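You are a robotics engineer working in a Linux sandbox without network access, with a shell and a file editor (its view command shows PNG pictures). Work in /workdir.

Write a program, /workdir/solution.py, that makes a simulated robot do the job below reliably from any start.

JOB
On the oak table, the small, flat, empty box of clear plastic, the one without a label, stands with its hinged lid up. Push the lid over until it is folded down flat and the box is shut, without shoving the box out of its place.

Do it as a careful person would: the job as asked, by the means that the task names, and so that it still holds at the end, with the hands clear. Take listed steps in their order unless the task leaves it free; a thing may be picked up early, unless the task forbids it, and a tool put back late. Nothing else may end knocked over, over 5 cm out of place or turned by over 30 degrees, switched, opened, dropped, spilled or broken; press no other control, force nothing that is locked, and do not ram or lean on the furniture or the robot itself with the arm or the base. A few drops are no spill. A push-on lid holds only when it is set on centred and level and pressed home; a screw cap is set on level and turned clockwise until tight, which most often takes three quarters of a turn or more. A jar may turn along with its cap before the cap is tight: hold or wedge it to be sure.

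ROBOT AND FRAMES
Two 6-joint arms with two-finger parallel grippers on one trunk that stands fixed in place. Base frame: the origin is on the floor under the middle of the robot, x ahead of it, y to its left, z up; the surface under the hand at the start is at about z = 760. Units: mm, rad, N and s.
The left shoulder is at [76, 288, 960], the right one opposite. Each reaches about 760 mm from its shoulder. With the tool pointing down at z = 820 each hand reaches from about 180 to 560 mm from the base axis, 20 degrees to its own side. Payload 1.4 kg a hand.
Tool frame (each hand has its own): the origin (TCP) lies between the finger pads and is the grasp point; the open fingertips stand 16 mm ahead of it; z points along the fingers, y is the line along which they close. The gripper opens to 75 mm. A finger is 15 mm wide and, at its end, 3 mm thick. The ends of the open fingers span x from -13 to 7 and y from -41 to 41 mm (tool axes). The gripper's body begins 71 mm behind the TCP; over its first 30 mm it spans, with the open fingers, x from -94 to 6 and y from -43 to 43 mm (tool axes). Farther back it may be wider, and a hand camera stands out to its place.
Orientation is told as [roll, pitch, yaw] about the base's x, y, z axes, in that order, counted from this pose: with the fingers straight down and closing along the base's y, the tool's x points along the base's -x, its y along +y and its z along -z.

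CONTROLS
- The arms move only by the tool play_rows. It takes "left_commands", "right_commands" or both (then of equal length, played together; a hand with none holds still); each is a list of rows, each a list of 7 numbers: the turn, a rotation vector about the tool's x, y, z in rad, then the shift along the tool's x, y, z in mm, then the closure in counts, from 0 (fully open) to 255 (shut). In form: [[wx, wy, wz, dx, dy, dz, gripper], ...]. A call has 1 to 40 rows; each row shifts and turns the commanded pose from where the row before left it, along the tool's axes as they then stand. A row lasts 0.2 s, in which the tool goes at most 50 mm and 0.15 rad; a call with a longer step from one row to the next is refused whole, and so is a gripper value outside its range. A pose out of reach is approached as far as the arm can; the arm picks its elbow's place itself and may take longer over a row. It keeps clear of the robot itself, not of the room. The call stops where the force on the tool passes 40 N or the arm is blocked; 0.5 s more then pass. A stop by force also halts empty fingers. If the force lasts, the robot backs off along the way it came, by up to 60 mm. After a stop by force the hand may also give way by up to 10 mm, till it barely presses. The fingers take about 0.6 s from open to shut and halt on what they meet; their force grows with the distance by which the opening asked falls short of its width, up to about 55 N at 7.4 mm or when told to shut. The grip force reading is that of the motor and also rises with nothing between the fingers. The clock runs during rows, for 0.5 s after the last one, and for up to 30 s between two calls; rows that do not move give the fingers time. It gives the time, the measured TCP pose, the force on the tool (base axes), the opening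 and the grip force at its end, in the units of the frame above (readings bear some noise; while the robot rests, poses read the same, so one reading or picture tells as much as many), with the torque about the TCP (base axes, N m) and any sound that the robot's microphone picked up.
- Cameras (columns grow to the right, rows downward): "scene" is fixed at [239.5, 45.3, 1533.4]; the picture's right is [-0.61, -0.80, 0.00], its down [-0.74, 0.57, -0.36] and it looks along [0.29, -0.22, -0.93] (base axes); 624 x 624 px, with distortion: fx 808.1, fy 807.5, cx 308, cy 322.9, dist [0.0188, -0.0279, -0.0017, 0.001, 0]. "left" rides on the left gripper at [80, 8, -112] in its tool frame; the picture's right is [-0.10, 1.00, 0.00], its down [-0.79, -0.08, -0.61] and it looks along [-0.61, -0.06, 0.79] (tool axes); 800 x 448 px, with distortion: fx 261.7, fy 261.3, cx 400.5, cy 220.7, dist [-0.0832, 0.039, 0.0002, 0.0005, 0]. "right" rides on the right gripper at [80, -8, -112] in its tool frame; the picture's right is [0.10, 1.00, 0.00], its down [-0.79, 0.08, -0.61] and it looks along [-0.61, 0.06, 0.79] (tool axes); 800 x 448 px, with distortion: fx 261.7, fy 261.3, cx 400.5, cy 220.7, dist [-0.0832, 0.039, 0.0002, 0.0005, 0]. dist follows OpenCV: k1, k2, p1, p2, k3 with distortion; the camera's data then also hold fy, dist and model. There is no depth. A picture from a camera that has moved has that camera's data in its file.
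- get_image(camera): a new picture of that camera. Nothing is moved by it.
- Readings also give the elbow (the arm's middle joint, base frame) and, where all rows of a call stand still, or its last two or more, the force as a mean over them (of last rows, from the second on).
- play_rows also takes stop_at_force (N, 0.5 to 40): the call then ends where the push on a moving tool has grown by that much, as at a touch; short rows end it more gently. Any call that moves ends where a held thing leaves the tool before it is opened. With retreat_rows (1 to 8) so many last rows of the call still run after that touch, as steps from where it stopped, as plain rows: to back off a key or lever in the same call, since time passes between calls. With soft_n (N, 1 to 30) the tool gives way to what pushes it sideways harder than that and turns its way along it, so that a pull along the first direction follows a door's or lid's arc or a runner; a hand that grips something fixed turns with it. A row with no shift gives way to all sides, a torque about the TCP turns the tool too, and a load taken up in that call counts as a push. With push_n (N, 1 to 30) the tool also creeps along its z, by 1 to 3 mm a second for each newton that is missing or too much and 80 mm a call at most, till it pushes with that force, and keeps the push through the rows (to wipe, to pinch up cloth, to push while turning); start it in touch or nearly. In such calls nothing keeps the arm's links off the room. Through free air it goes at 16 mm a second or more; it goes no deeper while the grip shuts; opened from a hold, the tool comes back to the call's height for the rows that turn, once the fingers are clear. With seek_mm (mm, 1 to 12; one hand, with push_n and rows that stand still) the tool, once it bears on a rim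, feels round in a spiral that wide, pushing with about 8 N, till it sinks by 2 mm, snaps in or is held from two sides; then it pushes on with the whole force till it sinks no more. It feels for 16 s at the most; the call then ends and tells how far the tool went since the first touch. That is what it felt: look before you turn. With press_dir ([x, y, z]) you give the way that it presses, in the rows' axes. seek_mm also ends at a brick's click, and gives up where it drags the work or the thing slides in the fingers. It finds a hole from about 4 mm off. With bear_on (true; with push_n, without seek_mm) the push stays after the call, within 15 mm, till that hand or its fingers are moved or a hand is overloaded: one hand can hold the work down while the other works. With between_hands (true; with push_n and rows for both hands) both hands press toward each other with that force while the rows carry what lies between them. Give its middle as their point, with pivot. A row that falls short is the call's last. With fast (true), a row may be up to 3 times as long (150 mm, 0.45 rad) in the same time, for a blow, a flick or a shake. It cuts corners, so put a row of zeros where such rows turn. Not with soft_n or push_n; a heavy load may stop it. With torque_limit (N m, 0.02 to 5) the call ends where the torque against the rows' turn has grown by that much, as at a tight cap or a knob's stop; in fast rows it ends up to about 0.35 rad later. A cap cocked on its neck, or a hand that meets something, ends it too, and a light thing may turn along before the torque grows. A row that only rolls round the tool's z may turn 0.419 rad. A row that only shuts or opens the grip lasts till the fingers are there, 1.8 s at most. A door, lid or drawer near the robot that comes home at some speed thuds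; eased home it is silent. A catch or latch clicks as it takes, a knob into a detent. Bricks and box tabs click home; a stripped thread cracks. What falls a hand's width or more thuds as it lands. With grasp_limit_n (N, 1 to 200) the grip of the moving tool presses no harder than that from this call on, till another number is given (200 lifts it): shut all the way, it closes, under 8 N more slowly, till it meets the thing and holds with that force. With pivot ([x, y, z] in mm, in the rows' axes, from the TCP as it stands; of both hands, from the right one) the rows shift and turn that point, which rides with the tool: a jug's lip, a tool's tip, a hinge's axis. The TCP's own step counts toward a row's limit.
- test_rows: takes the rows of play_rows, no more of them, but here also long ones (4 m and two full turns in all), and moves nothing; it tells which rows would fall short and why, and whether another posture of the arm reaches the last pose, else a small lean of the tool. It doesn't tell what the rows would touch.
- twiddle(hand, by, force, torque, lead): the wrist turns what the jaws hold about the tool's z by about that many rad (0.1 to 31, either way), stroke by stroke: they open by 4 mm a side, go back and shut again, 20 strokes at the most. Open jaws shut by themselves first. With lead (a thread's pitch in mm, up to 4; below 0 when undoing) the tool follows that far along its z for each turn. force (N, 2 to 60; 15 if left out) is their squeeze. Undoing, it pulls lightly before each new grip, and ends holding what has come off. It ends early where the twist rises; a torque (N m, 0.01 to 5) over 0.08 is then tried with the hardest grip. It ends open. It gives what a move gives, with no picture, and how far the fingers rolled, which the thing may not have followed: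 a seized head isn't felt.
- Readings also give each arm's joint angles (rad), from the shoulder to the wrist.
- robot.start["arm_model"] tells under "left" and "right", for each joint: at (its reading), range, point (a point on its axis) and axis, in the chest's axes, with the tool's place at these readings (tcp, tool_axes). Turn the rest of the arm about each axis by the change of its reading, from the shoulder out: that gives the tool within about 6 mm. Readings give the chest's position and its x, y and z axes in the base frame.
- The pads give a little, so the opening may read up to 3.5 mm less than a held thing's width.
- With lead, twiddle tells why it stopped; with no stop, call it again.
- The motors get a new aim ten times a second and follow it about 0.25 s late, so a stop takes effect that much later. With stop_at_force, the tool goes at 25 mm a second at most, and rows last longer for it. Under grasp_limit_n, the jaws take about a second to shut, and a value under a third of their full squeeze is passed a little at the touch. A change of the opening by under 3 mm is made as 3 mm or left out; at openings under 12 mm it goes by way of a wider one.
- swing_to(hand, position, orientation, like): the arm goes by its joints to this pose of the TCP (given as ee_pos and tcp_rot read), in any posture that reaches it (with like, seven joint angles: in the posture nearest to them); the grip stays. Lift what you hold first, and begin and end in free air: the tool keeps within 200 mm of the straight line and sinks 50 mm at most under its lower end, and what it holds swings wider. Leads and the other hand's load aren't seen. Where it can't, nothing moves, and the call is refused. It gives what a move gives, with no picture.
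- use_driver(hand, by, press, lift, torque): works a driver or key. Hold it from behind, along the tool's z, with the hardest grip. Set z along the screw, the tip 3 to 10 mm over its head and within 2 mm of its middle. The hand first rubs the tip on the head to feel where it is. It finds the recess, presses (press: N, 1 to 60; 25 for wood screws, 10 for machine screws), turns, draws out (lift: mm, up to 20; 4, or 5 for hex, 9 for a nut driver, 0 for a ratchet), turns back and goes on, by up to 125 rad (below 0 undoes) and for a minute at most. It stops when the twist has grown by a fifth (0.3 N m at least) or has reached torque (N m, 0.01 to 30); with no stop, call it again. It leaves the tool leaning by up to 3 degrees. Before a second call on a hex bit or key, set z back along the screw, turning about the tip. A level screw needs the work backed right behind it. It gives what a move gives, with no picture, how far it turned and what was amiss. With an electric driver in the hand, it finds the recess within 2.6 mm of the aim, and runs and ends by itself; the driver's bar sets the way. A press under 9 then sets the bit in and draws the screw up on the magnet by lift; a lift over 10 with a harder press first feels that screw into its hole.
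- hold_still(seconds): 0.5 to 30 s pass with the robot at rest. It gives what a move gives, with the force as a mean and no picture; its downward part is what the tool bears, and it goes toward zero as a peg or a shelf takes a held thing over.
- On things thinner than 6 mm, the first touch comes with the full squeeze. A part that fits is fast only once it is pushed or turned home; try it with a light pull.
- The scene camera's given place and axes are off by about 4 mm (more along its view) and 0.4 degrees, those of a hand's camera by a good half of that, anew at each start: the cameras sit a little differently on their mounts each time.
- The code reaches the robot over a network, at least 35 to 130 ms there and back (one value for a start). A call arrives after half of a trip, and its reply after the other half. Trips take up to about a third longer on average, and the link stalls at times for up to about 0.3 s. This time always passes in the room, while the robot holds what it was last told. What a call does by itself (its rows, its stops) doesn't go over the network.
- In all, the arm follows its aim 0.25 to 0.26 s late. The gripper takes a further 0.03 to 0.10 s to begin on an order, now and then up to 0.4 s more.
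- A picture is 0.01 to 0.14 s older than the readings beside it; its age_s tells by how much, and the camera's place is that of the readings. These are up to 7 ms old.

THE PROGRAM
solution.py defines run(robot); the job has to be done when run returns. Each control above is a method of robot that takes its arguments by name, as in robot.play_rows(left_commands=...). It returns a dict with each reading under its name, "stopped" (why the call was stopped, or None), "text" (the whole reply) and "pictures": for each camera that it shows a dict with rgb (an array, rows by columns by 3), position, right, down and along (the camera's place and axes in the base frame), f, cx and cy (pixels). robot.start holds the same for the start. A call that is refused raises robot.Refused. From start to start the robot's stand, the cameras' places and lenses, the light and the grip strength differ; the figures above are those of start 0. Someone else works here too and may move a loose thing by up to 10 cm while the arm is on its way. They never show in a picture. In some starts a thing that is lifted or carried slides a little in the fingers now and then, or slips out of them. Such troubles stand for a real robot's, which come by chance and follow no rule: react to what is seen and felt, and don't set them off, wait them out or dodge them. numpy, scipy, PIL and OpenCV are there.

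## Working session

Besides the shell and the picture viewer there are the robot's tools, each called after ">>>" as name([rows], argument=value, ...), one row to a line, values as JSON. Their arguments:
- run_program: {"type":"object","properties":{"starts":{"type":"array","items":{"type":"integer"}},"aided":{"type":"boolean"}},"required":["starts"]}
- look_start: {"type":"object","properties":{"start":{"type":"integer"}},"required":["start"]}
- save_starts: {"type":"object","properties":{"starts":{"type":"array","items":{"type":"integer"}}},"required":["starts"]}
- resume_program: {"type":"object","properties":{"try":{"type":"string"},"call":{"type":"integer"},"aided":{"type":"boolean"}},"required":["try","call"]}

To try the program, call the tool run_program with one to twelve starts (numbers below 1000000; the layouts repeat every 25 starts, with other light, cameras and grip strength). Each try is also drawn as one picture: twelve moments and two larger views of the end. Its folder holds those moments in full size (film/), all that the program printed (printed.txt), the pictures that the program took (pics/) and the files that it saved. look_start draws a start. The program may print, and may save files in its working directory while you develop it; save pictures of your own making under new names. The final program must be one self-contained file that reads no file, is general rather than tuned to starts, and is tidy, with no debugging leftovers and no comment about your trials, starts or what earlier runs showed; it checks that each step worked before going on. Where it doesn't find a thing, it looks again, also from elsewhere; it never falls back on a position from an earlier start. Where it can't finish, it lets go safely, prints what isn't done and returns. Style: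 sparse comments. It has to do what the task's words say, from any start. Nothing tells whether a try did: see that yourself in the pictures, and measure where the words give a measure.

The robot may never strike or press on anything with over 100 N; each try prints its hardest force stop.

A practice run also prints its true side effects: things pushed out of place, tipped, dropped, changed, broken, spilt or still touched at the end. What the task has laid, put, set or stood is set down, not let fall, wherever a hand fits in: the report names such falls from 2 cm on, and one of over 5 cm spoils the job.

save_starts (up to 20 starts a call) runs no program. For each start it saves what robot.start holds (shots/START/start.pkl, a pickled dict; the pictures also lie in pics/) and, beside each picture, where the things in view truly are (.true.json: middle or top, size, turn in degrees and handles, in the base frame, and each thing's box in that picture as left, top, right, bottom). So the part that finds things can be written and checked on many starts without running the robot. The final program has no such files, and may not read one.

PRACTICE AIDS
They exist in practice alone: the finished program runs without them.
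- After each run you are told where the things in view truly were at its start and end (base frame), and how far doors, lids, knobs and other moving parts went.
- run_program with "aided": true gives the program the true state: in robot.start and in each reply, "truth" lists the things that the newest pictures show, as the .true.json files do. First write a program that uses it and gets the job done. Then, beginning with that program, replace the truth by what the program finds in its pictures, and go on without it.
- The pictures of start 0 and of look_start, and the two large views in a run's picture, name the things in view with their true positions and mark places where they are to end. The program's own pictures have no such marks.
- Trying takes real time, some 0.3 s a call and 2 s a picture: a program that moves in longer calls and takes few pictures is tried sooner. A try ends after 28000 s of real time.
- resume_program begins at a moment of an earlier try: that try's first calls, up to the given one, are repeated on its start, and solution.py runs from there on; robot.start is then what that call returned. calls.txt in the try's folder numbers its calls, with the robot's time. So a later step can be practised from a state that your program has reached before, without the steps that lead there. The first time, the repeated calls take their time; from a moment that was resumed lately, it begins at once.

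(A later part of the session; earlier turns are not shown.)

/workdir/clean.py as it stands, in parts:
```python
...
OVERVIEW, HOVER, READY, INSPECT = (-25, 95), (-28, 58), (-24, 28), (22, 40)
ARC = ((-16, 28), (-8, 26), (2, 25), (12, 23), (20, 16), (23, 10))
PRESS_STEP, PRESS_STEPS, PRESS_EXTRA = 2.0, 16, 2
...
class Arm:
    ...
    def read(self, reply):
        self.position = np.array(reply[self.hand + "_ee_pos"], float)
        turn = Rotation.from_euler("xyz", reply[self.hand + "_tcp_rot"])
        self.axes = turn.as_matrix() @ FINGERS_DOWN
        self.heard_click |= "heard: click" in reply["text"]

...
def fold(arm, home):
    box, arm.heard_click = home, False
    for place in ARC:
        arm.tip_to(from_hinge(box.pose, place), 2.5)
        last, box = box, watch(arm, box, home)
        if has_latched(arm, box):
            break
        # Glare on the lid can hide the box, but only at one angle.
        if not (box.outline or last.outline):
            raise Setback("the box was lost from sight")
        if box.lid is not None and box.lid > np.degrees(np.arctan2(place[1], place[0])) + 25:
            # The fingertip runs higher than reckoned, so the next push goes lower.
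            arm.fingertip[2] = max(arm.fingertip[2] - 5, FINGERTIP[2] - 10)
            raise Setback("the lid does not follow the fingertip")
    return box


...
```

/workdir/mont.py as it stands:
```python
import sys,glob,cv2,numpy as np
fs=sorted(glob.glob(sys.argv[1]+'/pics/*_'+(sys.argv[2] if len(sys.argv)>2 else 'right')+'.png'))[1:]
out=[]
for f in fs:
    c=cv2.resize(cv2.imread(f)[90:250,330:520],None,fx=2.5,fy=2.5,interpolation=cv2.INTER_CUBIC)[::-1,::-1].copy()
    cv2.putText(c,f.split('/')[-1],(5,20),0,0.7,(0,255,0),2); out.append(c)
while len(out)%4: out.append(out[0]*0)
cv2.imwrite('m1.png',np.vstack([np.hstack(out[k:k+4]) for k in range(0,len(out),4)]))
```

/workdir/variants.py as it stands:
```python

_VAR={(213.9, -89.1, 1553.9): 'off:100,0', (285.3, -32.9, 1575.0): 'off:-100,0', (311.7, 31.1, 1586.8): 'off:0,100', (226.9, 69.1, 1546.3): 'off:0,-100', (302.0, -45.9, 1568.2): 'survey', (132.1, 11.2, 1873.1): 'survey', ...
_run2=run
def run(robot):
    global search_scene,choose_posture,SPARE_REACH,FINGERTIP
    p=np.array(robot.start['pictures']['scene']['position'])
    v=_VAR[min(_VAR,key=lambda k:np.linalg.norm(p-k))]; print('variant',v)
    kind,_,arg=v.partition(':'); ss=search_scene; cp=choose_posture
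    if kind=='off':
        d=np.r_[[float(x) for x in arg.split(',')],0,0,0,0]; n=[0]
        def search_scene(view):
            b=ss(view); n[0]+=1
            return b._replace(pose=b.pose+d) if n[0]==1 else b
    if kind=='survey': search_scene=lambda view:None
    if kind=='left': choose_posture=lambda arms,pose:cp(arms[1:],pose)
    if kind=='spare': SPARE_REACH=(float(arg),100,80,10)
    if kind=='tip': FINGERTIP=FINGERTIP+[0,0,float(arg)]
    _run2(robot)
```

>>> run_program(starts=[33,34,35,36,37,38,39,40,41,42,43,44])

```text
start 33: the program ran to its end; ended at 49 s after 37 calls; force stops 0; side effects: none; picture: runs/012_start33/film.png
truly, at the start (base frame, mm): flat parts box lid middle [575.0, -25.0, 789.0], turned to 90.0 degrees (shut 0.0, open 170.0); pliers middle [453.0, -249.0, 768.0], turned 94.0 degrees; insulating tape middle [445.0, -40.0, 769.0], turned 90.0 degrees; deep-dish wheel middle [586.0, -233.0, 765.0], turned 100.0 degrees; brown screw carton lid middle [575.0, -298.0, 773.0], turned 93.0 degrees; brown screw carton middle [575.0, -298.0, 768.0], turned 93.0 degrees; deep-dish wheel middle [605.0, -173.0, 765.0], turned -11.0 degrees; silver hex driver middle [574.0, -76.0, 763.0], turned 90.0 degrees; deep-dish wheel middle [617.0, -208.0, 765.0], turned -48.0 degrees; grey-spoked wheel middle [628.0, -147.0, 764.0], turned 63.0 degrees; deep-dish wheel middle [634.0, -237.0, 765.0], turned -122.0 degrees; small red plug middle [591.0, -44.0, 762.0], turned 105.0 degrees; grey-spoked wheel middle [649.0, -167.0, 764.0], turned 26.0 degrees; servo extension lead middle [559.0, 173.0, 761.0]; deep-dish wheel middle [655.0, -204.0, 765.0], turned -85.0 degrees; flat parts box middle [593.0, -16.0, 765.0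], turned 114.0 degrees
truly, at the end (base frame, mm): flat parts box lid middle [592.0, -17.0, 773.0], turned to -0.0 degrees (shut 0.0, open 170.0); pliers middle [453.0, -249.0, 768.0], turned 94.0 degrees; black cap screw middle [465.0, 317.0, 766.0], turned 88.0 degrees; parts tray middle [455.0, 370.0, 770.0], turned 88.0 degrees; black cap screw middle [471.0, 331.0, 766.0], turned 88.0 degrees; black cap screw middle [480.0, 319.0, 766.0], turned 88.0 degrees; black cap screw middle [485.0, 334.0, 766.0], turned 88.0 degrees; long silver screw middle [505.0, 296.0, 762.0], turned 90.0 degrees; long silver screw middle [526.0, 290.0, 762.0], turned 90.0 degrees; hex driver middle [420.0, 540.0, 766.0], turned 94.0 degrees; corner zip bag middle [545.0, 235.0, 761.0], turned 90.0 degrees; insulating tape middle [445.0, -40.0, 769.0], turned 90.0 degrees; brown screw carton lid middle [575.0, -298.0, 773.0], turned 93.0 degrees; 300 mAh battery pack middle [550.0, 372.0, 765.0], turned 84.0 degrees; brown screw carton middle [575.0, -298.0, 768.0], turned 93.0 degrees; servo extension lead middle [559.0, 173.0, 761.0]
truly, parts that move: flat parts box lid turns from 0 (shut) to 170 (open) degrees: 90 at the start, -0 to 90 on the way, -0 at the end; labelled parts box lid turns from 0 (shut) to 170 (open) degrees: -0 at the start, -0 to -0 on the way, -0 at the end
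variant off:100,0
The box is shut.

start 34: the program ran to its end; ended at 46 s after 37 calls; force stops 0; side effects: none; picture: runs/012_start34/film.png
truly, at the start (base frame, mm): flat parts box lid middle [575.0, -75.0, 789.0], turned to 90.0 degrees (shut 0.0, open 170.0); pliers middle [453.0, -299.0, 768.0], turned 94.0 degrees; insulating tape middle [445.0, -90.0, 769.0], turned 90.0 degrees; deep-dish wheel middle [586.0, -283.0, 765.0], turned 100.0 degrees; servo extension lead middle [559.0, 123.0, 761.0]; silver hex driver middle [574.0, -126.0, 763.0], turned 90.0 degrees; corner zip bag middle [545.0, 185.0, 761.0], turned 90.0 degrees; brown screw carton lid middle [575.0, -348.0, 773.0], turned 93.0 degrees; brown screw carton middle [575.0, -348.0, 768.0], turned 93.0 degrees; parts tray middle [455.0, 320.0, 770.0], turned 88.0 degrees; deep-dish wheel middle [605.0, -223.0, 765.0], turned -11.0 degrees; deep-dish wheel middle [617.0, -258.0, 765.0], turned -48.0 degrees; small red plug middle [591.0, -94.0, 762.0], turned 105.0 degrees; silver can motor middle [597.0, 80.0, 767.0], turned -10.0 degrees; grey-spoked wheel middle [628.0, -197.0, 764.0], turned 63.0 degrees; bare-ended red wire middle [598.0, 92.0, 762.0]
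truly, at the end (base frame, mm): flat parts box lid middle [593.0, -67.0, 773.0], turned to -0.0 degrees (shut 0.0, open 170.0); black cap screw middle [428.0, 269.0, 766.0], turned 88.0 degrees; pliers middle [453.0, -299.0, 768.0], turned 94.0 degrees; parts tray middle [455.0, 320.0, 770.0], turned 88.0 degrees; black cap screw middle [465.0, 267.0, 766.0], turned 88.0 degrees; black cap screw middle [471.0, 281.0, 766.0], turned 88.0 degrees; black cap screw middle [480.0, 269.0, 766.0], turned 88.0 degrees; black cap screw middle [485.0, 284.0, 766.0], turned 88.0 degrees; hex driver middle [420.0, 490.0, 766.0], turned 94.0 degrees; long silver screw middle [505.0, 246.0, 762.0], turned 90.0 degrees; insulating tape middle [445.0, -90.0, 769.0], turned 90.0 degrees; long silver screw middle [526.0, 240.0, 762.0], turned 90.0 degrees; 300 mAh pack plug middle [528.0, 356.0, 763.0], turned -168.0 degrees; 300 mAh battery pack middle [550.0, 322.0, 765.0], turned 84.0 degrees; red battery lead middle [546.0, 351.0, 764.0]; black battery lead middle [548.0, 353.0, 764.0]
truly, parts that move: flat parts box lid turns from 0 (shut) to 170 (open) degrees: 90 at the start, -0 to 90 on the way, -0 at the end; labelled parts box lid turns from 0 (shut) to 170 (open) degrees: -0 at the start, -0 to -0 on the way, -0 at the end
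variant off:-100,0
The box is shut.

start 35: the program ran to its end; ended at 43 s after 31 calls; force stops 0; side effects: none; picture: runs/012_start35/film.png
truly, at the start (base frame, mm): flat parts box lid middle [575.0, 25.0, 789.0], turned to 90.0 degrees (shut 0.0, open 170.0); insulating tape middle [445.0, 10.0, 769.0], turned 90.0 degrees; servo extension lead middle [559.0, 223.0, 761.0]; corner zip bag middle [545.0, 285.0, 761.0], turned 90.0 degrees; silver can motor middle [597.0, 180.0, 767.0], turned -10.0 degrees; bare-ended red wire middle [598.0, 192.0, 762.0]; purple speed controller middle [606.0, 134.0, 765.0], turned 62.0 degrees; fan bag middle [593.0, 85.0, 762.0], turned 90.0 degrees; servo socket middle [613.0, 204.0, 762.0], turned 30.0 degrees; black motor wire middle [620.0, 160.0, 762.0]; flat parts box middle [593.0, 34.0, 765.0], turned 114.0 degrees; small cooling fan middle [616.0, 82.0, 762.0], turned 90.0 degrees; servo plug middle [623.0, 216.0, 762.0], turned -5.0 degrees; pliers middle [453.0, -199.0, 768.0], turned 94.0 degrees; gold bullet plug middle [632.0, 185.0, 761.0], turned 118.0 degrees; small red plug middle [591.0, 6.0, 762.0], turned 105.0 degrees
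truly, at the end (base frame, mm): flat parts box lid middle [594.0, 33.0, 773.0], turned to -0.0 degrees (shut 0.0, open 170.0); pliers middle [453.0, -199.0, 768.0], turned 94.0 degrees; parts tray middle [455.0, 420.0, 770.0], turned 88.0 degrees; long silver screw middle [526.0, 340.0, 762.0], turned 90.0 degrees; corner zip bag middle [545.0, 285.0, 761.0], turned 90.0 degrees; servo extension lead middle [559.0, 223.0, 761.0]; brown screw carton lid middle [575.0, -248.0, 773.0], turned 93.0 degrees; brown screw carton middle [575.0, -248.0, 768.0], turned 93.0 degrees; 300 mAh battery pack middle [550.0, 422.0, 765.0], turned 84.0 degrees; 300 mAh pack plug middle [528.0, 456.0, 763.0], turned -168.0 degrees; insulating tape middle [445.0, 10.0, 769.0], turned 90.0 degrees; hex driver middle [420.0, 590.0, 766.0], turned 94.0 degrees; deep-dish wheel middle [586.0, -183.0, 765.0], turned 100.0 degrees; silver can motor middle [597.0, 180.0, 767.0], turned -10.0 degrees; bare-ended red wire middle [598.0, 192.0, 762.0]; grey parts carton lid middle [610.0, -406.0, 787.0], turned -178.0 degrees
truly, parts that move: flat parts box lid turns from 0 (shut) to 170 (open) degrees: 90 at the start, -0 to 90 on the way, -0 at the end; labelled parts box lid turns from 0 (shut) to 170 (open) degrees: -0 at the start, -0 to -0 on the way, -0 at the end
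variant off:0,100
The box is shut.

start 36: the program ran to its end; ended at 55 s after 41 calls; force stops 0; side effects: none; picture: runs/012_start36/film.png
truly, at the start (base frame, mm): flat parts box lid middle [575.0, -25.0, 789.0], turned to 90.0 degrees (shut 0.0, open 170.0); insulating tape middle [445.0, -40.0, 769.0], turned 90.0 degrees; pliers middle [453.0, -249.0, 768.0], turned 94.0 degrees; servo extension lead middle [559.0, 173.0, 761.0]; corner zip bag middle [545.0, 235.0, 761.0], turned 90.0 degrees; silver can motor middle [597.0, 130.0, 767.0], turned -10.0 degrees; parts tray middle [455.0, 370.0, 770.0], turned 88.0 degrees; silver hex driver middle [574.0, -76.0, 763.0], turned 90.0 degrees; deep-dish wheel middle [586.0, -233.0, 765.0], turned 100.0 degrees; purple speed controller middle [606.0, 84.0, 765.0], turned 62.0 degrees; brown screw carton lid middle [575.0, -298.0, 773.0], turned 93.0 degrees; deep-dish wheel middle [605.0, -173.0, 765.0], turned -11.0 degrees; fan bag middle [593.0, 35.0, 762.0], turned 90.0 degrees; servo socket middle [613.0, 154.0, 762.0], turned 30.0 degrees; brown screw carton middle [575.0, -298.0, 768.0], turned 93.0 degrees; small red plug middle [591.0, -44.0, 762.0], turned 105.0 degrees
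truly, at the end (base frame, mm): flat parts box lid middle [593.0, -17.0, 773.0], turned to -0.0 degrees (shut 0.0, open 170.0); pliers middle [453.0, -249.0, 768.0], turned 94.0 degrees; parts tray middle [455.0, 370.0, 770.0], turned 88.0 degrees; hex driver middle [420.0, 540.0, 766.0], turned 94.0 degrees; corner zip bag middle [545.0, 235.0, 761.0], turned 90.0 degrees; 300 mAh pack plug middle [528.0, 406.0, 763.0], turned -168.0 degrees; insulating tape middle [445.0, -40.0, 769.0], turned 90.0 degrees; 300 mAh battery pack middle [550.0, 372.0, 765.0], turned 84.0 degrees; brown screw carton lid middle [575.0, -298.0, 773.0], turned 93.0 degrees; brown screw carton middle [575.0, -298.0, 768.0], turned 93.0 degrees; servo extension lead middle [559.0, 173.0, 761.0]; deep-dish wheel middle [586.0, -233.0, 765.0], turned 100.0 degrees; deep-dish wheel middle [605.0, -173.0, 765.0], turned -11.0 degrees; deep-dish wheel middle [617.0, -208.0, 765.0], turned -48.0 degrees; bare-ended red wire middle [598.0, 142.0, 762.0]; silver can motor middle [597.0, 130.0, 767.0], turned -10.0 degrees
truly, parts that move: flat parts box lid turns from 0 (shut) to 170 (open) degrees: 90 at the start, -0 to 90 on the way, -0 at the end; labelled parts box lid turns from 0 (shut) to 170 (open) degrees: -0 at the start, -0 to -0 on the way, -0 at the end
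variant off:0,-100
Backing off: the hand camera does not show the box.
The box is shut.

start 37: the program ran to its end; ended at 47 s after 37 calls; force stops 0; side effects: none; picture: runs/012_start37/film.png
truly, at the start (base frame, mm): flat parts box lid middle [575.0, -74.0, 789.0], turned to 90.0 degrees (shut 0.0, open 170.0); insulating tape middle [445.0, -90.0, 769.0], turned 90.0 degrees; servo extension lead middle [559.0, 123.0, 761.0]; corner zip bag middle [545.0, 185.0, 761.0], turned 90.0 degrees; silver can motor middle [597.0, 80.0, 767.0], turned -10.0 degrees; bare-ended red wire middle [598.0, 92.0, 762.0]; parts tray middle [455.0, 320.0, 770.0], turned 88.0 degrees; purple speed controller middle [606.0, 34.0, 765.0], turned 62.0 degrees; servo socket middle [613.0, 105.0, 762.0], turned 30.0 degrees; fan bag middle [593.0, -15.0, 762.0], turned 90.0 degrees; black motor wire middle [620.0, 60.0, 762.0]; pliers middle [453.0, -298.0, 768.0], turned 94.0 degrees; servo plug middle [623.0, 116.0, 762.0], turned -5.0 degrees; flat parts box middle [593.0, -66.0, 765.0], turned 114.0 degrees; gold bullet plug middle [632.0, 85.0, 761.0], turned 118.0 degrees; small cooling fan middle [616.0, -18.0, 762.0], turned 90.0 degrees
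truly, at the end (base frame, mm): flat parts box lid middle [593.0, -67.0, 773.0], turned to -0.0 degrees (shut 0.0, open 170.0); black cap screw middle [428.0, 269.0, 766.0], turned 88.0 degrees; parts tray middle [455.0, 320.0, 770.0], turned 88.0 degrees; black cap screw middle [465.0, 268.0, 766.0], turned 88.0 degrees; pliers middle [453.0, -298.0, 768.0], turned 94.0 degrees; black cap screw middle [471.0, 282.0, 766.0], turned 88.0 degrees; black cap screw middle [480.0, 269.0, 766.0], turned 88.0 degrees; black cap screw middle [485.0, 284.0, 766.0], turned 88.0 degrees; hex driver middle [420.0, 490.0, 766.0], turned 94.0 degrees; long silver screw middle [505.0, 246.0, 762.0], turned 90.0 degrees; insulating tape middle [445.0, -90.0, 769.0], turned 90.0 degrees; long silver screw middle [526.0, 240.0, 762.0], turned 90.0 degrees; 300 mAh pack plug middle [528.0, 356.0, 763.0], turned -168.0 degrees; 300 mAh battery pack middle [550.0, 322.0, 765.0], turned 84.0 degrees; red battery lead middle [546.0, 351.0, 764.0]; black battery lead middle [548.0, 353.0, 764.0]
truly, parts that move: flat parts box lid turns from 0 (shut) to 170 (open) degrees: 90 at the start, -0 to 90 on the way, -0 at the end; labelled parts box lid turns from 0 (shut) to 170 (open) degrees: -0 at the start, -0 to -0 on the way, -0 at the end
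variant survey
The box is shut.

start 38: the program ran to its end; ended at 43 s after 31 calls; force stops 0; side effects: none; picture: runs/012_start38/film.png
truly, at the start (base frame, mm): flat parts box lid middle [575.0, 26.0, 789.0], turned to 90.0 degrees (shut 0.0, open 170.0); insulating tape middle [445.0, 10.0, 769.0], turned 90.0 degrees; servo extension lead middle [559.0, 223.0, 761.0]; corner zip bag middle [545.0, 285.0, 761.0], turned 90.0 degrees; silver can motor middle [597.0, 180.0, 767.0], turned -10.0 degrees; pliers middle [453.0, -198.0, 768.0], turned 94.0 degrees; purple speed controller middle [606.0, 134.0, 765.0], turned 62.0 degrees; servo socket middle [613.0, 205.0, 762.0], turned 30.0 degrees; fan bag middle [593.0, 85.0, 762.0], turned 90.0 degrees; black motor wire middle [620.0, 160.0, 762.0]; servo plug middle [623.0, 216.0, 762.0], turned -5.0 degrees; flat parts box middle [593.0, 34.0, 765.0], turned 114.0 degrees; small cooling fan middle [616.0, 82.0, 762.0], turned 90.0 degrees; black controller lead middle [634.0, 155.0, 761.0]; parts tray middle [455.0, 420.0, 770.0], turned 88.0 degrees; small red plug middle [591.0, 6.0, 762.0], turned 105.0 degrees
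truly, at the end (base frame, mm): flat parts box lid middle [594.0, 34.0, 773.0], turned to -0.0 degrees (shut 0.0, open 170.0); pliers middle [453.0, -198.0, 768.0], turned 94.0 degrees; parts tray middle [455.0, 420.0, 770.0], turned 88.0 degrees; corner zip bag middle [545.0, 285.0, 761.0], turned 90.0 degrees; servo extension lead middle [559.0, 223.0, 761.0]; brown screw carton lid middle [575.0, -248.0, 773.0], turned 93.0 degrees; brown screw carton middle [575.0, -248.0, 768.0], turned 93.0 degrees; 300 mAh battery pack middle [550.0, 422.0, 765.0], turned 84.0 degrees; 300 mAh pack plug middle [528.0, 456.0, 763.0], turned -168.0 degrees; insulating tape middle [445.0, 10.0, 769.0], turned 90.0 degrees; hex driver middle [420.0, 590.0, 766.0], turned 94.0 degrees; deep-dish wheel middle [586.0, -183.0, 765.0], turned 100.0 degrees; silver can motor middle [597.0, 180.0, 767.0], turned -10.0 degrees; bare-ended red wire middle [598.0, 192.0, 762.0]; grey parts carton lid middle [610.0, -406.0, 787.0], turned -177.0 degrees; servo socket middle [613.0, 205.0, 762.0], turned 30.0 degrees
truly, parts that move: flat parts box lid turns from 0 (shut) to 170 (open) degrees: 90 at the start, -0 to 90 on the way, -0 at the end; labelled parts box lid turns from 0 (shut) to 170 (open) degrees: -0 at the start, -0 to -0 on the way, -0 at the end
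variant survey
The box is shut.

start 39: the program ran to its end; ended at 41 s after 31 calls; force stops 0; side effects: none; picture: runs/012_start39/film.png
truly, at the start (base frame, mm): flat parts box lid middle [575.0, -24.0, 789.0], turned to 90.0 degrees (shut 0.0, open 170.0); insulating tape middle [445.0, -40.0, 769.0], turned 90.0 degrees; pliers middle [453.0, -248.0, 768.0], turned 94.0 degrees; servo extension lead middle [559.0, 173.0, 761.0]; corner zip bag middle [545.0, 235.0, 761.0], turned 90.0 degrees; parts tray middle [455.0, 370.0, 770.0], turned 88.0 degrees; silver hex driver middle [574.0, -76.0, 763.0], turned 90.0 degrees; silver can motor middle [597.0, 130.0, 767.0], turned -10.0 degrees; deep-dish wheel middle [586.0, -233.0, 765.0], turned 100.0 degrees; bare-ended red wire middle [598.0, 142.0, 762.0]; brown screw carton lid middle [575.0, -298.0, 773.0], turned 93.0 degrees; deep-dish wheel middle [605.0, -173.0, 765.0], turned -11.0 degrees; brown screw carton middle [575.0, -298.0, 768.0], turned 93.0 degrees; purple speed controller middle [606.0, 84.0, 765.0], turned 62.0 degrees; servo socket middle [613.0, 155.0, 762.0], turned 30.0 degrees; small red plug middle [591.0, -44.0, 762.0], turned 105.0 degrees
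truly, at the end (base frame, mm): flat parts box lid middle [594.0, -16.0, 773.0], turned to -0.0 degrees (shut 0.0, open 170.0); black cap screw middle [428.0, 319.0, 766.0], turned 88.0 degrees; pliers middle [453.0, -248.0, 768.0], turned 94.0 degrees; black cap screw middle [465.0, 318.0, 766.0], turned 88.0 degrees; parts tray middle [455.0, 370.0, 770.0], turned 88.0 degrees; black cap screw middle [471.0, 332.0, 766.0], turned 88.0 degrees; black cap screw middle [480.0, 319.0, 766.0], turned 88.0 degrees; black cap screw middle [485.0, 334.0, 766.0], turned 88.0 degrees; long silver screw middle [505.0, 296.0, 762.0], turned 90.0 degrees; long silver screw middle [526.0, 290.0, 762.0], turned 90.0 degrees; hex driver middle [420.0, 540.0, 766.0], turned 94.0 degrees; corner zip bag middle [545.0, 235.0, 761.0], turned 90.0 degrees; 300 mAh battery pack middle [550.0, 372.0, 765.0], turned 84.0 degrees; insulating tape middle [445.0, -40.0, 769.0], turned 90.0 degrees; brown screw carton lid middle [575.0, -298.0, 773.0], turned 93.0 degrees; brown screw carton middle [575.0, -298.0, 768.0], turned 93.0 degrees
truly, parts that move: flat parts box lid turns from 0 (shut) to 170 (open) degrees: 90 at the start, -0 to 90 on the way, -0 at the end; labelled parts box lid turns from 0 (shut) to 170 (open) degrees: -0 at the start, -0 to -0 on the way, -0 at the end
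variant left
The box is shut.

start 40: the program ran to its end; ended at 44 s after 35 calls; force stops 0; side effects: none; picture: runs/012_start40/film.png
truly, at the start (base frame, mm): flat parts box lid middle [575.0, 25.0, 789.0], turned to 90.0 degrees (shut 0.0, open 170.0); pliers middle [453.0, -199.0, 768.0], turned 94.0 degrees; insulating tape middle [445.0, 10.0, 769.0], turned 90.0 degrees; deep-dish wheel middle [586.0, -183.0, 765.0], turned 100.0 degrees; brown screw carton lid middle [575.0, -248.0, 773.0], turned 93.0 degrees; brown screw carton middle [575.0, -248.0, 768.0], turned 93.0 degrees; silver hex driver middle [574.0, -26.0, 763.0], turned 90.0 degrees; deep-dish wheel middle [605.0, -123.0, 765.0], turned -11.0 degrees; deep-dish wheel middle [617.0, -158.0, 765.0], turned -48.0 degrees; grey-spoked wheel middle [628.0, -97.0, 764.0], turned 63.0 degrees; small red plug middle [591.0, 6.0, 762.0], turned 105.0 degrees; deep-dish wheel middle [634.0, -187.0, 765.0], turned -122.0 degrees; grey-spoked wheel middle [649.0, -117.0, 764.0], turned 26.0 degrees; flat parts box middle [593.0, 34.0, 765.0], turned 114.0 degrees; deep-dish wheel middle [655.0, -154.0, 765.0], turned -85.0 degrees; servo extension lead middle [559.0, 223.0, 761.0]
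truly, at the end (base frame, mm): flat parts box lid middle [593.0, 34.0, 773.0], turned to -0.0 degrees (shut 0.0, open 170.0); pliers middle [453.0, -199.0, 768.0], turned 94.0 degrees; parts tray middle [455.0, 420.0, 770.0], turned 88.0 degrees; corner zip bag middle [545.0, 285.0, 761.0], turned 90.0 degrees; servo extension lead middle [559.0, 223.0, 761.0]; brown screw carton lid middle [575.0, -248.0, 773.0], turned 93.0 degrees; brown screw carton middle [575.0, -248.0, 768.0], turned 93.0 degrees; 300 mAh battery pack middle [550.0, 422.0, 765.0], turned 84.0 degrees; insulating tape middle [445.0, 10.0, 769.0], turned 90.0 degrees; hex driver middle [420.0, 590.0, 766.0], turned 94.0 degrees; deep-dish wheel middle [586.0, -183.0, 765.0], turned 100.0 degrees; silver can motor middle [597.0, 180.0, 767.0], turned -10.0 degrees; bare-ended red wire middle [598.0, 192.0, 762.0]; grey parts carton lid middle [610.0, -406.0, 787.0], turned -178.0 degrees; servo socket middle [613.0, 204.0, 762.0], turned 30.0 degrees; grey parts carton middle [610.0, -406.0, 777.0], turned -178.0 degrees
truly, parts that move: flat parts box lid turns from 0 (shut) to 170 (open) degrees: 90 at the start, -0 to 90 on the way, -0 at the end; labelled parts box lid turns from 0 (shut) to 170 (open) degrees: -0 at the start, -0 to -0 on the way, -0 at the end
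variant left
The box is shut.

start 41: the program ran to its end; ended at 43 s after 33 calls; force stops 0; side effects: none; picture: runs/012_start41/film.png
truly, at the start (base frame, mm): flat parts box lid middle [575.0, -25.0, 789.0], turned to 90.0 degrees (shut 0.0, open 170.0); insulating tape middle [445.0, -40.0, 769.0], turned 90.0 degrees; servo extension lead middle [559.0, 173.0, 761.0]; corner zip bag middle [545.0, 235.0, 761.0], turned 90.0 degrees; parts tray middle [455.0, 370.0, 770.0], turned 88.0 degrees; silver can motor middle [597.0, 130.0, 767.0], turned -10.0 degrees; pliers middle [453.0, -249.0, 768.0], turned 94.0 degrees; purple speed controller middle [606.0, 84.0, 765.0], turned 62.0 degrees; fan bag middle [593.0, 35.0, 762.0], turned 90.0 degrees; flat parts box middle [593.0, -16.0, 765.0], turned 114.0 degrees; small cooling fan middle [616.0, 32.0, 762.0], turned 90.0 degrees; black controller lead middle [635.0, 105.0, 761.0]; small red plug middle [591.0, -44.0, 762.0], turned 105.0 degrees; 300 mAh battery pack middle [550.0, 372.0, 765.0], turned 84.0 degrees; silver hex driver middle [574.0, -76.0, 763.0], turned 90.0 degrees; 300 mAh pack plug middle [528.0, 406.0, 763.0], turned -168.0 degrees
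truly, at the end (base frame, mm): flat parts box lid middle [592.0, -17.0, 773.0], turned to -0.0 degrees (shut 0.0, open 170.0); black cap screw middle [428.0, 319.0, 766.0], turned 88.0 degrees; pliers middle [453.0, -249.0, 768.0], turned 94.0 degrees; black cap screw middle [465.0, 317.0, 766.0], turned 88.0 degrees; parts tray middle [455.0, 370.0, 770.0], turned 88.0 degrees; black cap screw middle [471.0, 331.0, 766.0], turned 88.0 degrees; black cap screw middle [480.0, 319.0, 766.0], turned 88.0 degrees; black cap screw middle [485.0, 334.0, 766.0], turned 88.0 degrees; long silver screw middle [505.0, 296.0, 762.0], turned 90.0 degrees; long silver screw middle [526.0, 290.0, 762.0], turned 90.0 degrees; hex driver middle [420.0, 540.0, 766.0], turned 94.0 degrees; corner zip bag middle [545.0, 235.0, 761.0], turned 90.0 degrees; 300 mAh pack plug middle [528.0, 406.0, 763.0], turned -168.0 degrees; 300 mAh battery pack middle [550.0, 372.0, 765.0], turned 84.0 degrees; insulating tape middle [445.0, -40.0, 769.0], turned 90.0 degrees; brown screw carton lid middle [575.0, -298.0, 773.0], turned 93.0 degrees
truly, parts that move: flat parts box lid turns from 0 (shut) to 170 (open) degrees: 90 at the start, -0 to 90 on the way, -0 at the end; labelled parts box lid turns from 0 (shut) to 170 (open) degrees: -0 at the start, -0 to -0 on the way, -0 at the end
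variant spare:90
The box is shut.

start 42: the program ran to its end; ended at 41 s after 29 calls; force stops 0; side effects: none; picture: runs/012_start42/film.png
truly, at the start (base frame, mm): flat parts box lid middle [575.0, 25.0, 789.0], turned to 90.0 degrees (shut 0.0, open 170.0); pliers middle [453.0, -199.0, 768.0], turned 94.0 degrees; insulating tape middle [445.0, 10.0, 769.0], turned 90.0 degrees; servo extension lead middle [559.0, 223.0, 761.0]; deep-dish wheel middle [586.0, -183.0, 765.0], turned 100.0 degrees; brown screw carton lid middle [575.0, -248.0, 773.0], turned 93.0 degrees; corner zip bag middle [545.0, 285.0, 761.0], turned 90.0 degrees; brown screw carton middle [575.0, -248.0, 768.0], turned 93.0 degrees; silver can motor middle [597.0, 180.0, 767.0], turned -10.0 degrees; deep-dish wheel middle [605.0, -123.0, 765.0], turned -11.0 degrees; silver hex driver middle [574.0, -26.0, 763.0], turned 90.0 degrees; purple speed controller middle [606.0, 134.0, 765.0], turned 62.0 degrees; deep-dish wheel middle [617.0, -158.0, 765.0], turned -48.0 degrees; fan bag middle [593.0, 85.0, 762.0], turned 90.0 degrees; servo socket middle [613.0, 204.0, 762.0], turned 30.0 degrees; flat parts box middle [593.0, 34.0, 765.0], turned 114.0 degrees
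truly, at the end (base frame, mm): flat parts box lid middle [593.0, 33.0, 773.0], turned to -0.0 degrees (shut 0.0, open 170.0); pliers middle [453.0, -199.0, 768.0], turned 94.0 degrees; parts tray middle [455.0, 420.0, 770.0], turned 88.0 degrees; corner zip bag middle [545.0, 285.0, 761.0], turned 90.0 degrees; servo extension lead middle [559.0, 223.0, 761.0]; brown screw carton lid middle [575.0, -248.0, 773.0], turned 93.0 degrees; brown screw carton middle [575.0, -248.0, 768.0], turned 93.0 degrees; 300 mAh battery pack middle [550.0, 422.0, 765.0], turned 84.0 degrees; 300 mAh pack plug middle [528.0, 456.0, 763.0], turned -168.0 degrees; insulating tape middle [445.0, 10.0, 769.0], turned 90.0 degrees; hex driver middle [420.0, 590.0, 766.0], turned 94.0 degrees; deep-dish wheel middle [586.0, -183.0, 765.0], turned 100.0 degrees; silver can motor middle [597.0, 180.0, 767.0], turned -10.0 degrees; bare-ended red wire middle [598.0, 192.0, 762.0]; grey parts carton lid middle [610.0, -406.0, 787.0], turned -178.0 degrees; servo socket middle [613.0, 204.0, 762.0], turned 30.0 degrees
truly, parts that move: flat parts box lid turns from 0 (shut) to 170 (open) degrees: 90 at the start, -0 to 90 on the way, -0 at the end; labelled parts box lid turns from 0 (shut) to 170 (open) degrees: -0 at the start, -0 to -0 on the way, -0 at the end
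variant spare:130
The box is shut.

start 43: the program ran to its end; ended at 41 s after 31 calls; force stops 0; side effects: none; picture: runs/012_start43/film.png
truly, at the start (base frame, mm): flat parts box lid middle [575.0, -25.0, 789.0], turned to 90.0 degrees (shut 0.0, open 170.0); pliers middle [453.0, -249.0, 768.0], turned 94.0 degrees; insulating tape middle [445.0, -40.0, 769.0], turned 90.0 degrees; deep-dish wheel middle [586.0, -233.0, 765.0], turned 100.0 degrees; brown screw carton lid middle [575.0, -298.0, 773.0], turned 93.0 degrees; silver hex driver middle [574.0, -76.0, 763.0], turned 90.0 degrees; brown screw carton middle [575.0, -298.0, 768.0], turned 93.0 degrees; deep-dish wheel middle [605.0, -173.0, 765.0], turned -11.0 degrees; deep-dish wheel middle [617.0, -208.0, 765.0], turned -48.0 degrees; servo extension lead middle [559.0, 173.0, 761.0]; grey-spoked wheel middle [628.0, -147.0, 764.0], turned 63.0 degrees; small red plug middle [591.0, -44.0, 762.0], turned 105.0 degrees; corner zip bag middle [545.0, 235.0, 761.0], turned 90.0 degrees; long silver screw middle [505.0, 296.0, 762.0], turned 90.0 degrees; black cap screw middle [471.0, 331.0, 766.0], turned 88.0 degrees; deep-dish wheel middle [634.0, -237.0, 765.0], turned -122.0 degrees
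truly, at the end (base frame, mm): flat parts box lid middle [590.0, -18.0, 773.0], turned to -0.0 degrees (shut 0.0, open 170.0); pliers middle [453.0, -249.0, 768.0], turned 94.0 degrees; parts tray middle [455.0, 370.0, 770.0], turned 88.0 degrees; black cap screw middle [471.0, 331.0, 766.0], turned 88.0 degrees; long silver screw middle [505.0, 296.0, 762.0], turned 90.0 degrees; long silver screw middle [526.0, 290.0, 762.0], turned 90.0 degrees; hex driver middle [420.0, 540.0, 766.0], turned 94.0 degrees; corner zip bag middle [545.0, 235.0, 761.0], turned 90.0 degrees; 300 mAh pack plug middle [528.0, 406.0, 763.0], turned -168.0 degrees; insulating tape middle [445.0, -40.0, 769.0], turned 90.0 degrees; 300 mAh battery pack middle [550.0, 372.0, 765.0], turned 84.0 degrees; brown screw carton lid middle [575.0, -298.0, 773.0], turned 93.0 degrees; brown screw carton middle [575.0, -298.0, 768.0], turned 93.0 degrees; red battery lead middle [546.0, 401.0, 764.0]; black battery lead middle [548.0, 403.0, 764.0]; servo extension lead middle [559.0, 173.0, 761.0]
truly, parts that move: flat parts box lid turns from 0 (shut) to 170 (open) degrees: 90 at the start, -0 to 90 on the way, -0 at the end; labelled parts box lid turns from 0 (shut) to 170 (open) degrees: -0 at the start, -0 to -0 on the way, -0 at the end
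variant tip:11
The box is shut.

start 44: the program ran to its end; ended at 38 s after 27 calls; force stops 0; side effects: none; picture: runs/012_start44/film.png
truly, at the start (base frame, mm): flat parts box lid middle [575.0, 25.0, 789.0], turned to 90.0 degrees (shut 0.0, open 170.0); insulating tape middle [445.0, 10.0, 769.0], turned 90.0 degrees; pliers middle [453.0, -199.0, 768.0], turned 94.0 degrees; servo extension lead middle [559.0, 223.0, 761.0]; corner zip bag middle [545.0, 285.0, 761.0], turned 90.0 degrees; parts tray middle [455.0, 420.0, 770.0], turned 88.0 degrees; silver can motor middle [597.0, 180.0, 767.0], turned -10.0 degrees; bare-ended red wire middle [598.0, 192.0, 762.0]; silver hex driver middle [574.0, -26.0, 763.0], turned 90.0 degrees; purple speed controller middle [606.0, 134.0, 765.0], turned 62.0 degrees; deep-dish wheel middle [586.0, -183.0, 765.0], turned 100.0 degrees; servo socket middle [613.0, 204.0, 762.0], turned 30.0 degrees; deep-dish wheel middle [605.0, -123.0, 765.0], turned -11.0 degrees; black motor wire middle [620.0, 160.0, 762.0]; servo plug middle [623.0, 216.0, 762.0], turned -5.0 degrees; brown screw carton lid middle [575.0, -248.0, 773.0], turned 93.0 degrees
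truly, at the end (base frame, mm): flat parts box lid middle [594.0, 32.0, 773.0], turned to -0.0 degrees (shut 0.0, open 170.0); pliers middle [453.0, -199.0, 768.0], turned 94.0 degrees; black cap screw middle [465.0, 367.0, 766.0], turned 88.0 degrees; black cap screw middle [471.0, 381.0, 766.0], turned 88.0 degrees; parts tray middle [455.0, 420.0, 770.0], turned 88.0 degrees; black cap screw middle [485.0, 384.0, 766.0], turned 88.0 degrees; long silver screw middle [505.0, 346.0, 762.0], turned 90.0 degrees; long silver screw middle [526.0, 340.0, 762.0], turned 90.0 degrees; corner zip bag middle [545.0, 285.0, 761.0], turned 90.0 degrees; servo extension lead middle [559.0, 223.0, 761.0]; brown screw carton lid middle [575.0, -248.0, 773.0], turned 93.0 degrees; brown screw carton middle [575.0, -248.0, 768.0], turned 93.0 degrees; 300 mAh battery pack middle [550.0, 422.0, 765.0], turned 84.0 degrees; 300 mAh pack plug middle [528.0, 456.0, 763.0], turned -168.0 degrees; insulating tape middle [445.0, 10.0, 769.0], turned 90.0 degrees; hex driver middle [420.0, 590.0, 766.0], turned 94.0 degrees
truly, parts that move: flat parts box lid turns from 0 (shut) to 170 (open) degrees: 90 at the start, -0 to 90 on the way, -0 at the end; labelled parts box lid turns from 0 (shut) to 170 (open) degrees: -0 at the start, -0 to -0 on the way, -0 at the end
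variant tip:-9
The box is shut.
```

```bash
cd /workdir && for s in 36 42 43 44; do echo == $s; sed -E 's/ t=[0-9.]+//; s/lean //; s/\[[^]]*\] o0/o0/; s/lag \[[^]]*\]//' runs/012_start$s/trace.txt | cut -c1-110 | head -$([ $s = 36 ] && echo 6 || echo 20); done; echo; for d in runs/012_*; do echo -n "$(grep -c click $d/trace.txt) "; done
```

```text
== 36
search_scene [592.3 -14.7 760. ] o0.60 lid 90.0 t0.19
search_near None
search_near None
search_scene [592.3 -14.7 760. ] o0.61 lid 90.0 t0.20
search_near [599.8 -14.3 762. ] o0.47 lid 88.5 t0.18 right tip [-30.1   2.6  98.7]  25 q4 1.26
track [597.9 -15.4 764.3] o0.45 lid 88.5 t0.19 right tip [-18.7   2.4  59.5]  25 q4 1.27
== 42
search_scene [592.7  38.7 760. ] o0.54 lid 90.0 t0.18
search_near [590.6  39.7 761.2] o0.59 lid 89.0 t0.22 right tip [-26.2  -0.9  97.1]  50 q4 1.77
track [589.7  39.1 761.5] o0.55 lid 90.0 t0.28 right tip [-20.7   1.5  61.6]  50 q4 1.78
track [591.6  38.6 760.6] o0.59 lid 90.0 t0.32 right tip [-25.5   1.   29. ]  50 q4 1.80
track [592.7  37.5 760.1] o0.57 lid 89.0 t0.33 right tip [-18.9   1.4  27. ]  50 q4 1.77
track [592.8  36.7 760.3] o0.57 lid 89.0 t0.30 right tip [-7.1  2.4 26.6]  50 q4 1.71
track [592.7  36.3 761.2] o0.59 lid 78.5 t0.32 right tip [ 1.6  0.9 23.3]  50 q4 1.66
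track [592.9  36.4 761.9] o0.55 lid 62.0 t0.24 right tip [11.  -0.3 22.6]  50 q4 1.59
track [592.7  36.1 762.2] o0.61 lid 33.5 t0.26 right tip [20.8 -0.2 16.4]  50 q4 1.54
track [593.2  36.2 761.7] o0.58 lid 13.5 t0.22 right tip [22.8 -0.1  9.4]  50 q4 1.51
   >> heard: click
track [593.   36.3 761.6] o0.55 lid -1.5 t0.18 right tip [22.2 -0.1  6.6]  50 q4 1.51
track [592.5  36.2 762.9] o0.63 lid -1.0 t0.17 right tip [21.1 -0.7 33.1]  50 q4 1.51
== 43
search_scene [588.5 -22.5 760. ] o0.66 lid 88.5 t0.14
search_near [596.9  -7.7 765.1] o0.55 lid 86.0 t0.20 right tip [-34.3  -6.2  99.7]  25 q4 1.31
track [594.1  -8.1 768.1] o0.50 lid 86.5 t0.18 right tip [-22.4   0.7  57.3]  25 q4 1.33
track [593.1  -9.  768.5] o0.54 lid 88.5 t0.21 right tip [-23.3   1.1  27.3]  25 q4 1.38
track [593.5  -9.9 768.9] o0.55 lid 88.5 t0.20 right tip [-15.4   0.5  24.9]  25 q4 1.32
track [593.4 -10.3 768.9] o0.56 lid 89.0 t0.19 right tip [-7.9  0.7 26.2]  25 q4 1.26
track [594.7 -10.9 768.4] o0.56 lid None t0.06 right tip [ 1.5  0.7 26.2]  25 q4 1.19
track [594.5 -11.3 767.8] o0.53 lid None t0.05 right tip [12.9  0.2 23. ]  25 q4 1.10
track [591.3 -12.2 772.1] o0.38 lid None t0.03 right tip [23.   0.9 12.7]  25 q4 1.05
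track [591.3 -12.2 772.1] o0.00 lid None t0.00 right tip [23.2  0.4  8.5]  25 q4 1.04
track [591.3 -12.2 772.1] o0.00 lid None t0.00 right tip [23.3 -0.2  8.3]  25 q4 1.04
   >> heard: click
track [591.5 -12.5 767.5] o0.57 lid -0.5 t0.22 right tip [22.7 -0.4 12.1]  25 q4 1.04
track [591.6 -11.9 769.3] o0.58 lid -0.5 t0.21 right tip [15.1 -0.  20.6]  25 q4 1.00
== 44
search_scene [594.1  32.  760. ] o0.66 lid 90.5 t0.20
search_near [594.2  26.8 748.9] o0.56 lid 86.0 t0.22 right tip [-27.6   6.7 109. ]  30 q4 1.25
track [595.9  25.7 750.4] o0.59 lid 87.5 t0.24 right tip [-23.    3.6  61.4]  30 q4 1.31
track [595.8  27.7 751. ] o0.65 lid 89.0 t0.29 right tip [-24.9  -3.4  26.5]  30 q4 1.35
track [594.6  29.2 752. ] o0.65 lid 89.5 t0.27 right tip [-17.8  -4.   23.6]  30 q4 1.31
track [595.5  29.7 752.2] o0.65 lid 85.0 t0.26 right tip [-9.2 -1.7 25.7]  30 q4 1.23
track [596.9  30.  753. ] o0.53 lid 57.5 t0.19 right tip [ 0.9  2.9 24.3]  30 q4 1.12
track [598.8  28.3 753.5] o0.63 lid 32.5 t0.26 right tip [11.7  3.5 22.8]  30 q4 1.02
track [600.7  26.7 753.6] o0.63 lid 7.5 t0.17 right tip [18.6  3.2 16. ]  30 q4 0.94
   >> heard: click
track [603.3  26.5 754. ] o0.62 lid -0.5 t0.26 right tip [23.8  2.1 12.5]  30 q4 0.88
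track [600.   24.  754.1] o0.67 lid 0.5 t0.21 right tip [20.4  1.  24.1]  30 q4 0.86

1 1 1 1 1 1 1 1 1 1 1 1 
```

```bash
cd /workdir && python3 mont.py runs/012_start43; for d in runs/008* runs/009* runs/010* runs/011* runs/012_start3* runs/012_start4[012]; do grep -A1 click $d/trace.txt | grep -o 'tip \[[^]]*\]' | head -1 | tr -d 'tip[]' | awk '{printf "%s ",$3}'; done
```

```text
6.7 6.3 4. -0.2 1.3 9. 5. 3.4 5.2 2.9 2.1 6.7 6.3 8.2 7.1 0.4 98.9 3.2 3.2 4. 6.7 4.6 3.7 4.3 6.7 5.5 1.6 1.9 0.4 3.9 7.1 4.5 6.8 8.2 5. 5.3 6.7 6. 5.1 5.9 6.6 
```

View /workdir/m1.png

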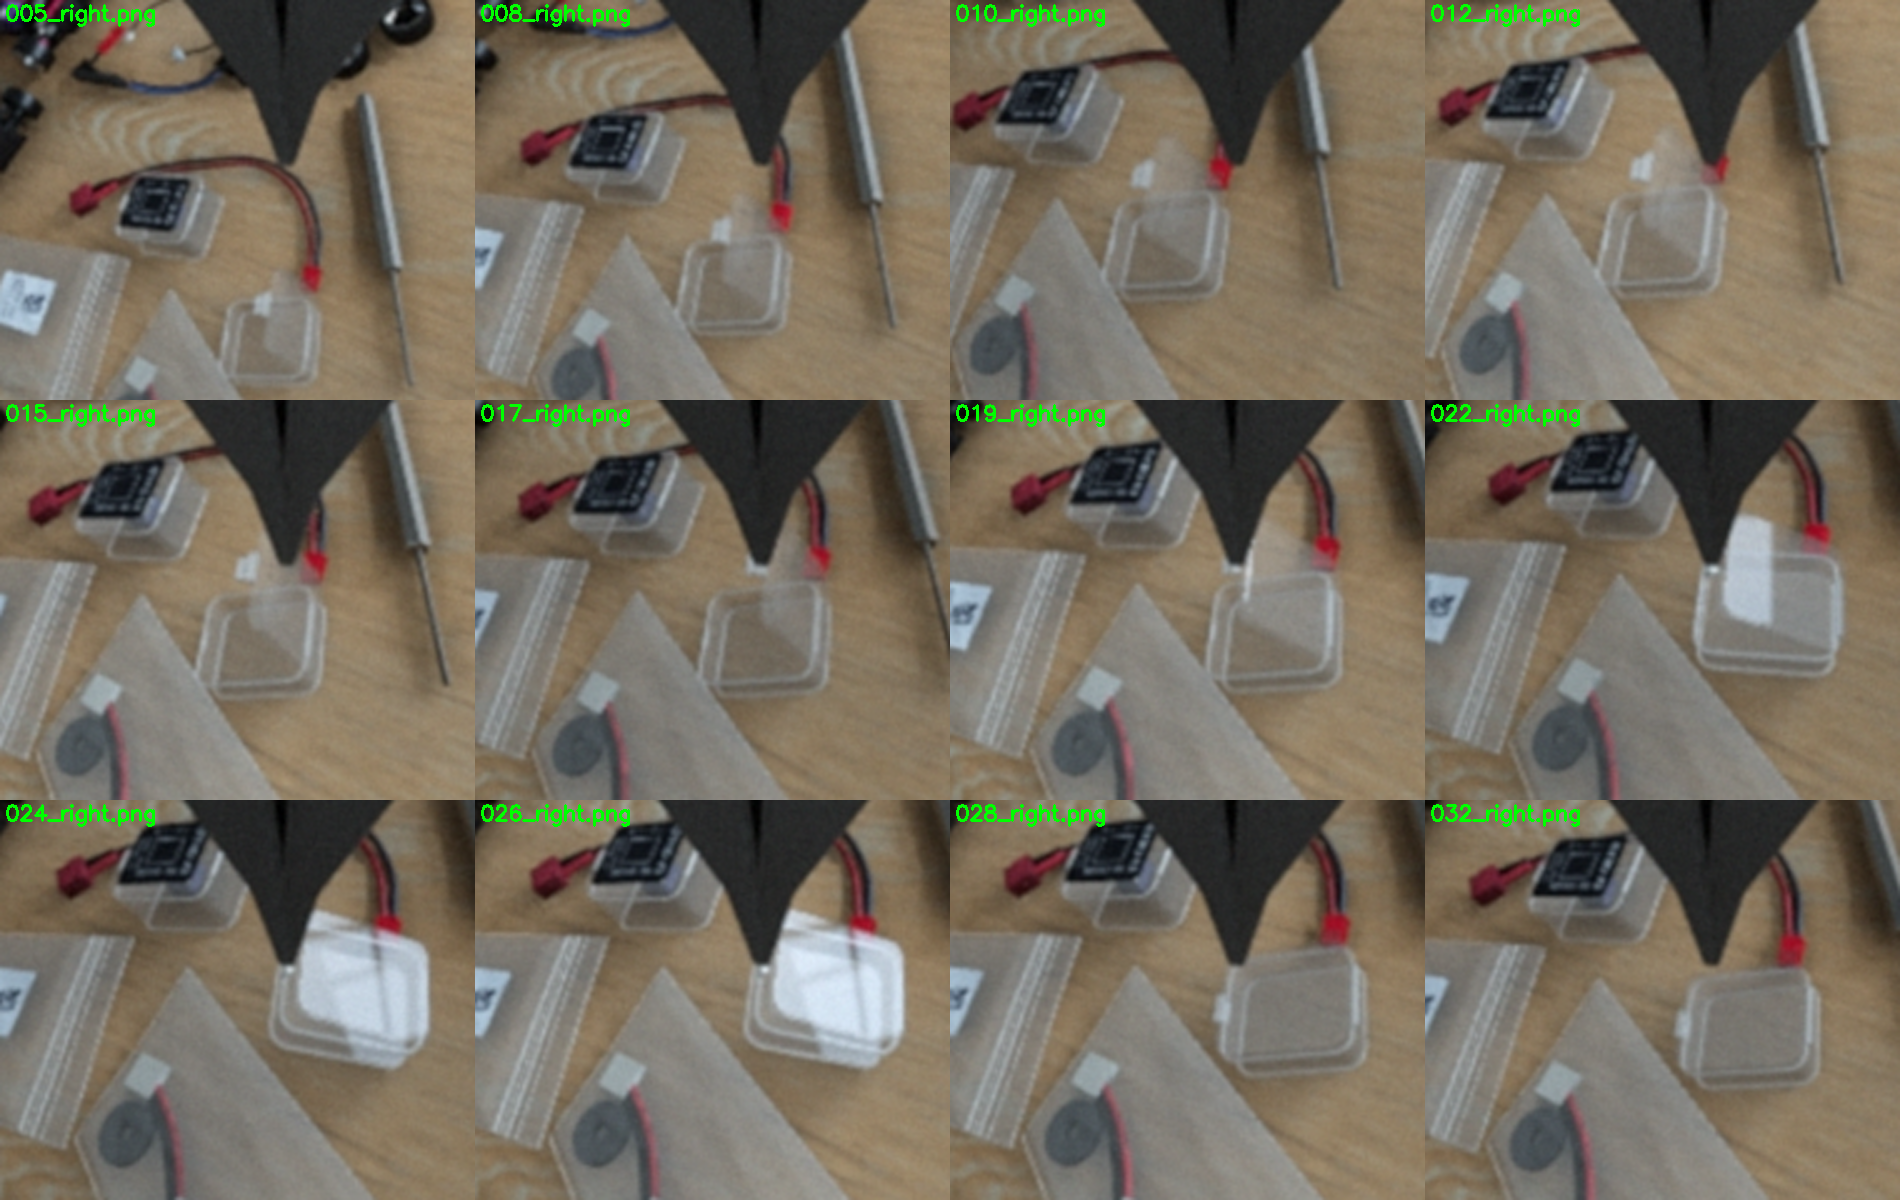

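```bash
cd /workdir && cp clean.py clean_v6.py && python3 - <<'EOF'
s=open('clean.py').read()
def rep(a,b):
    global s
    assert s.count(a)==1,(a,s.count(a))
    s=s.replace(a,b)
rep('ARC = ((-16, 28), (-8, 26), (2, 25), (12, 23), (20, 16), (23, 10))','ARC = ((-16, 28), (-8, 25), (2, 24), (11, 21.5), (18.5, 15.5), (22, 10))')
a=s.index('        # Glare on the lid');b=s.index('            arm.fingertip[2] =')
s=s[:a]+'''        # Glare may hide the tab at one angle. If it stays hidden or is left behind, the
        # fingertip runs too high, so the next push goes lower.
        left_behind = (box.lid or 0) > np.degrees(np.arctan2(place[1], place[0])) + 25
        if left_behind or (box.lid is None and last.lid is None):
'''+s[b:]
open('clean.py','w').write(s)
EOF
sed -i "s/'spare:90'/'tip:15'/; s/'spare:130'/'tip:7'/" variants.py
cat clean.py hooks.py variants.py > solution.py; python3 -c "import solution"
```

```text
(no output)
```

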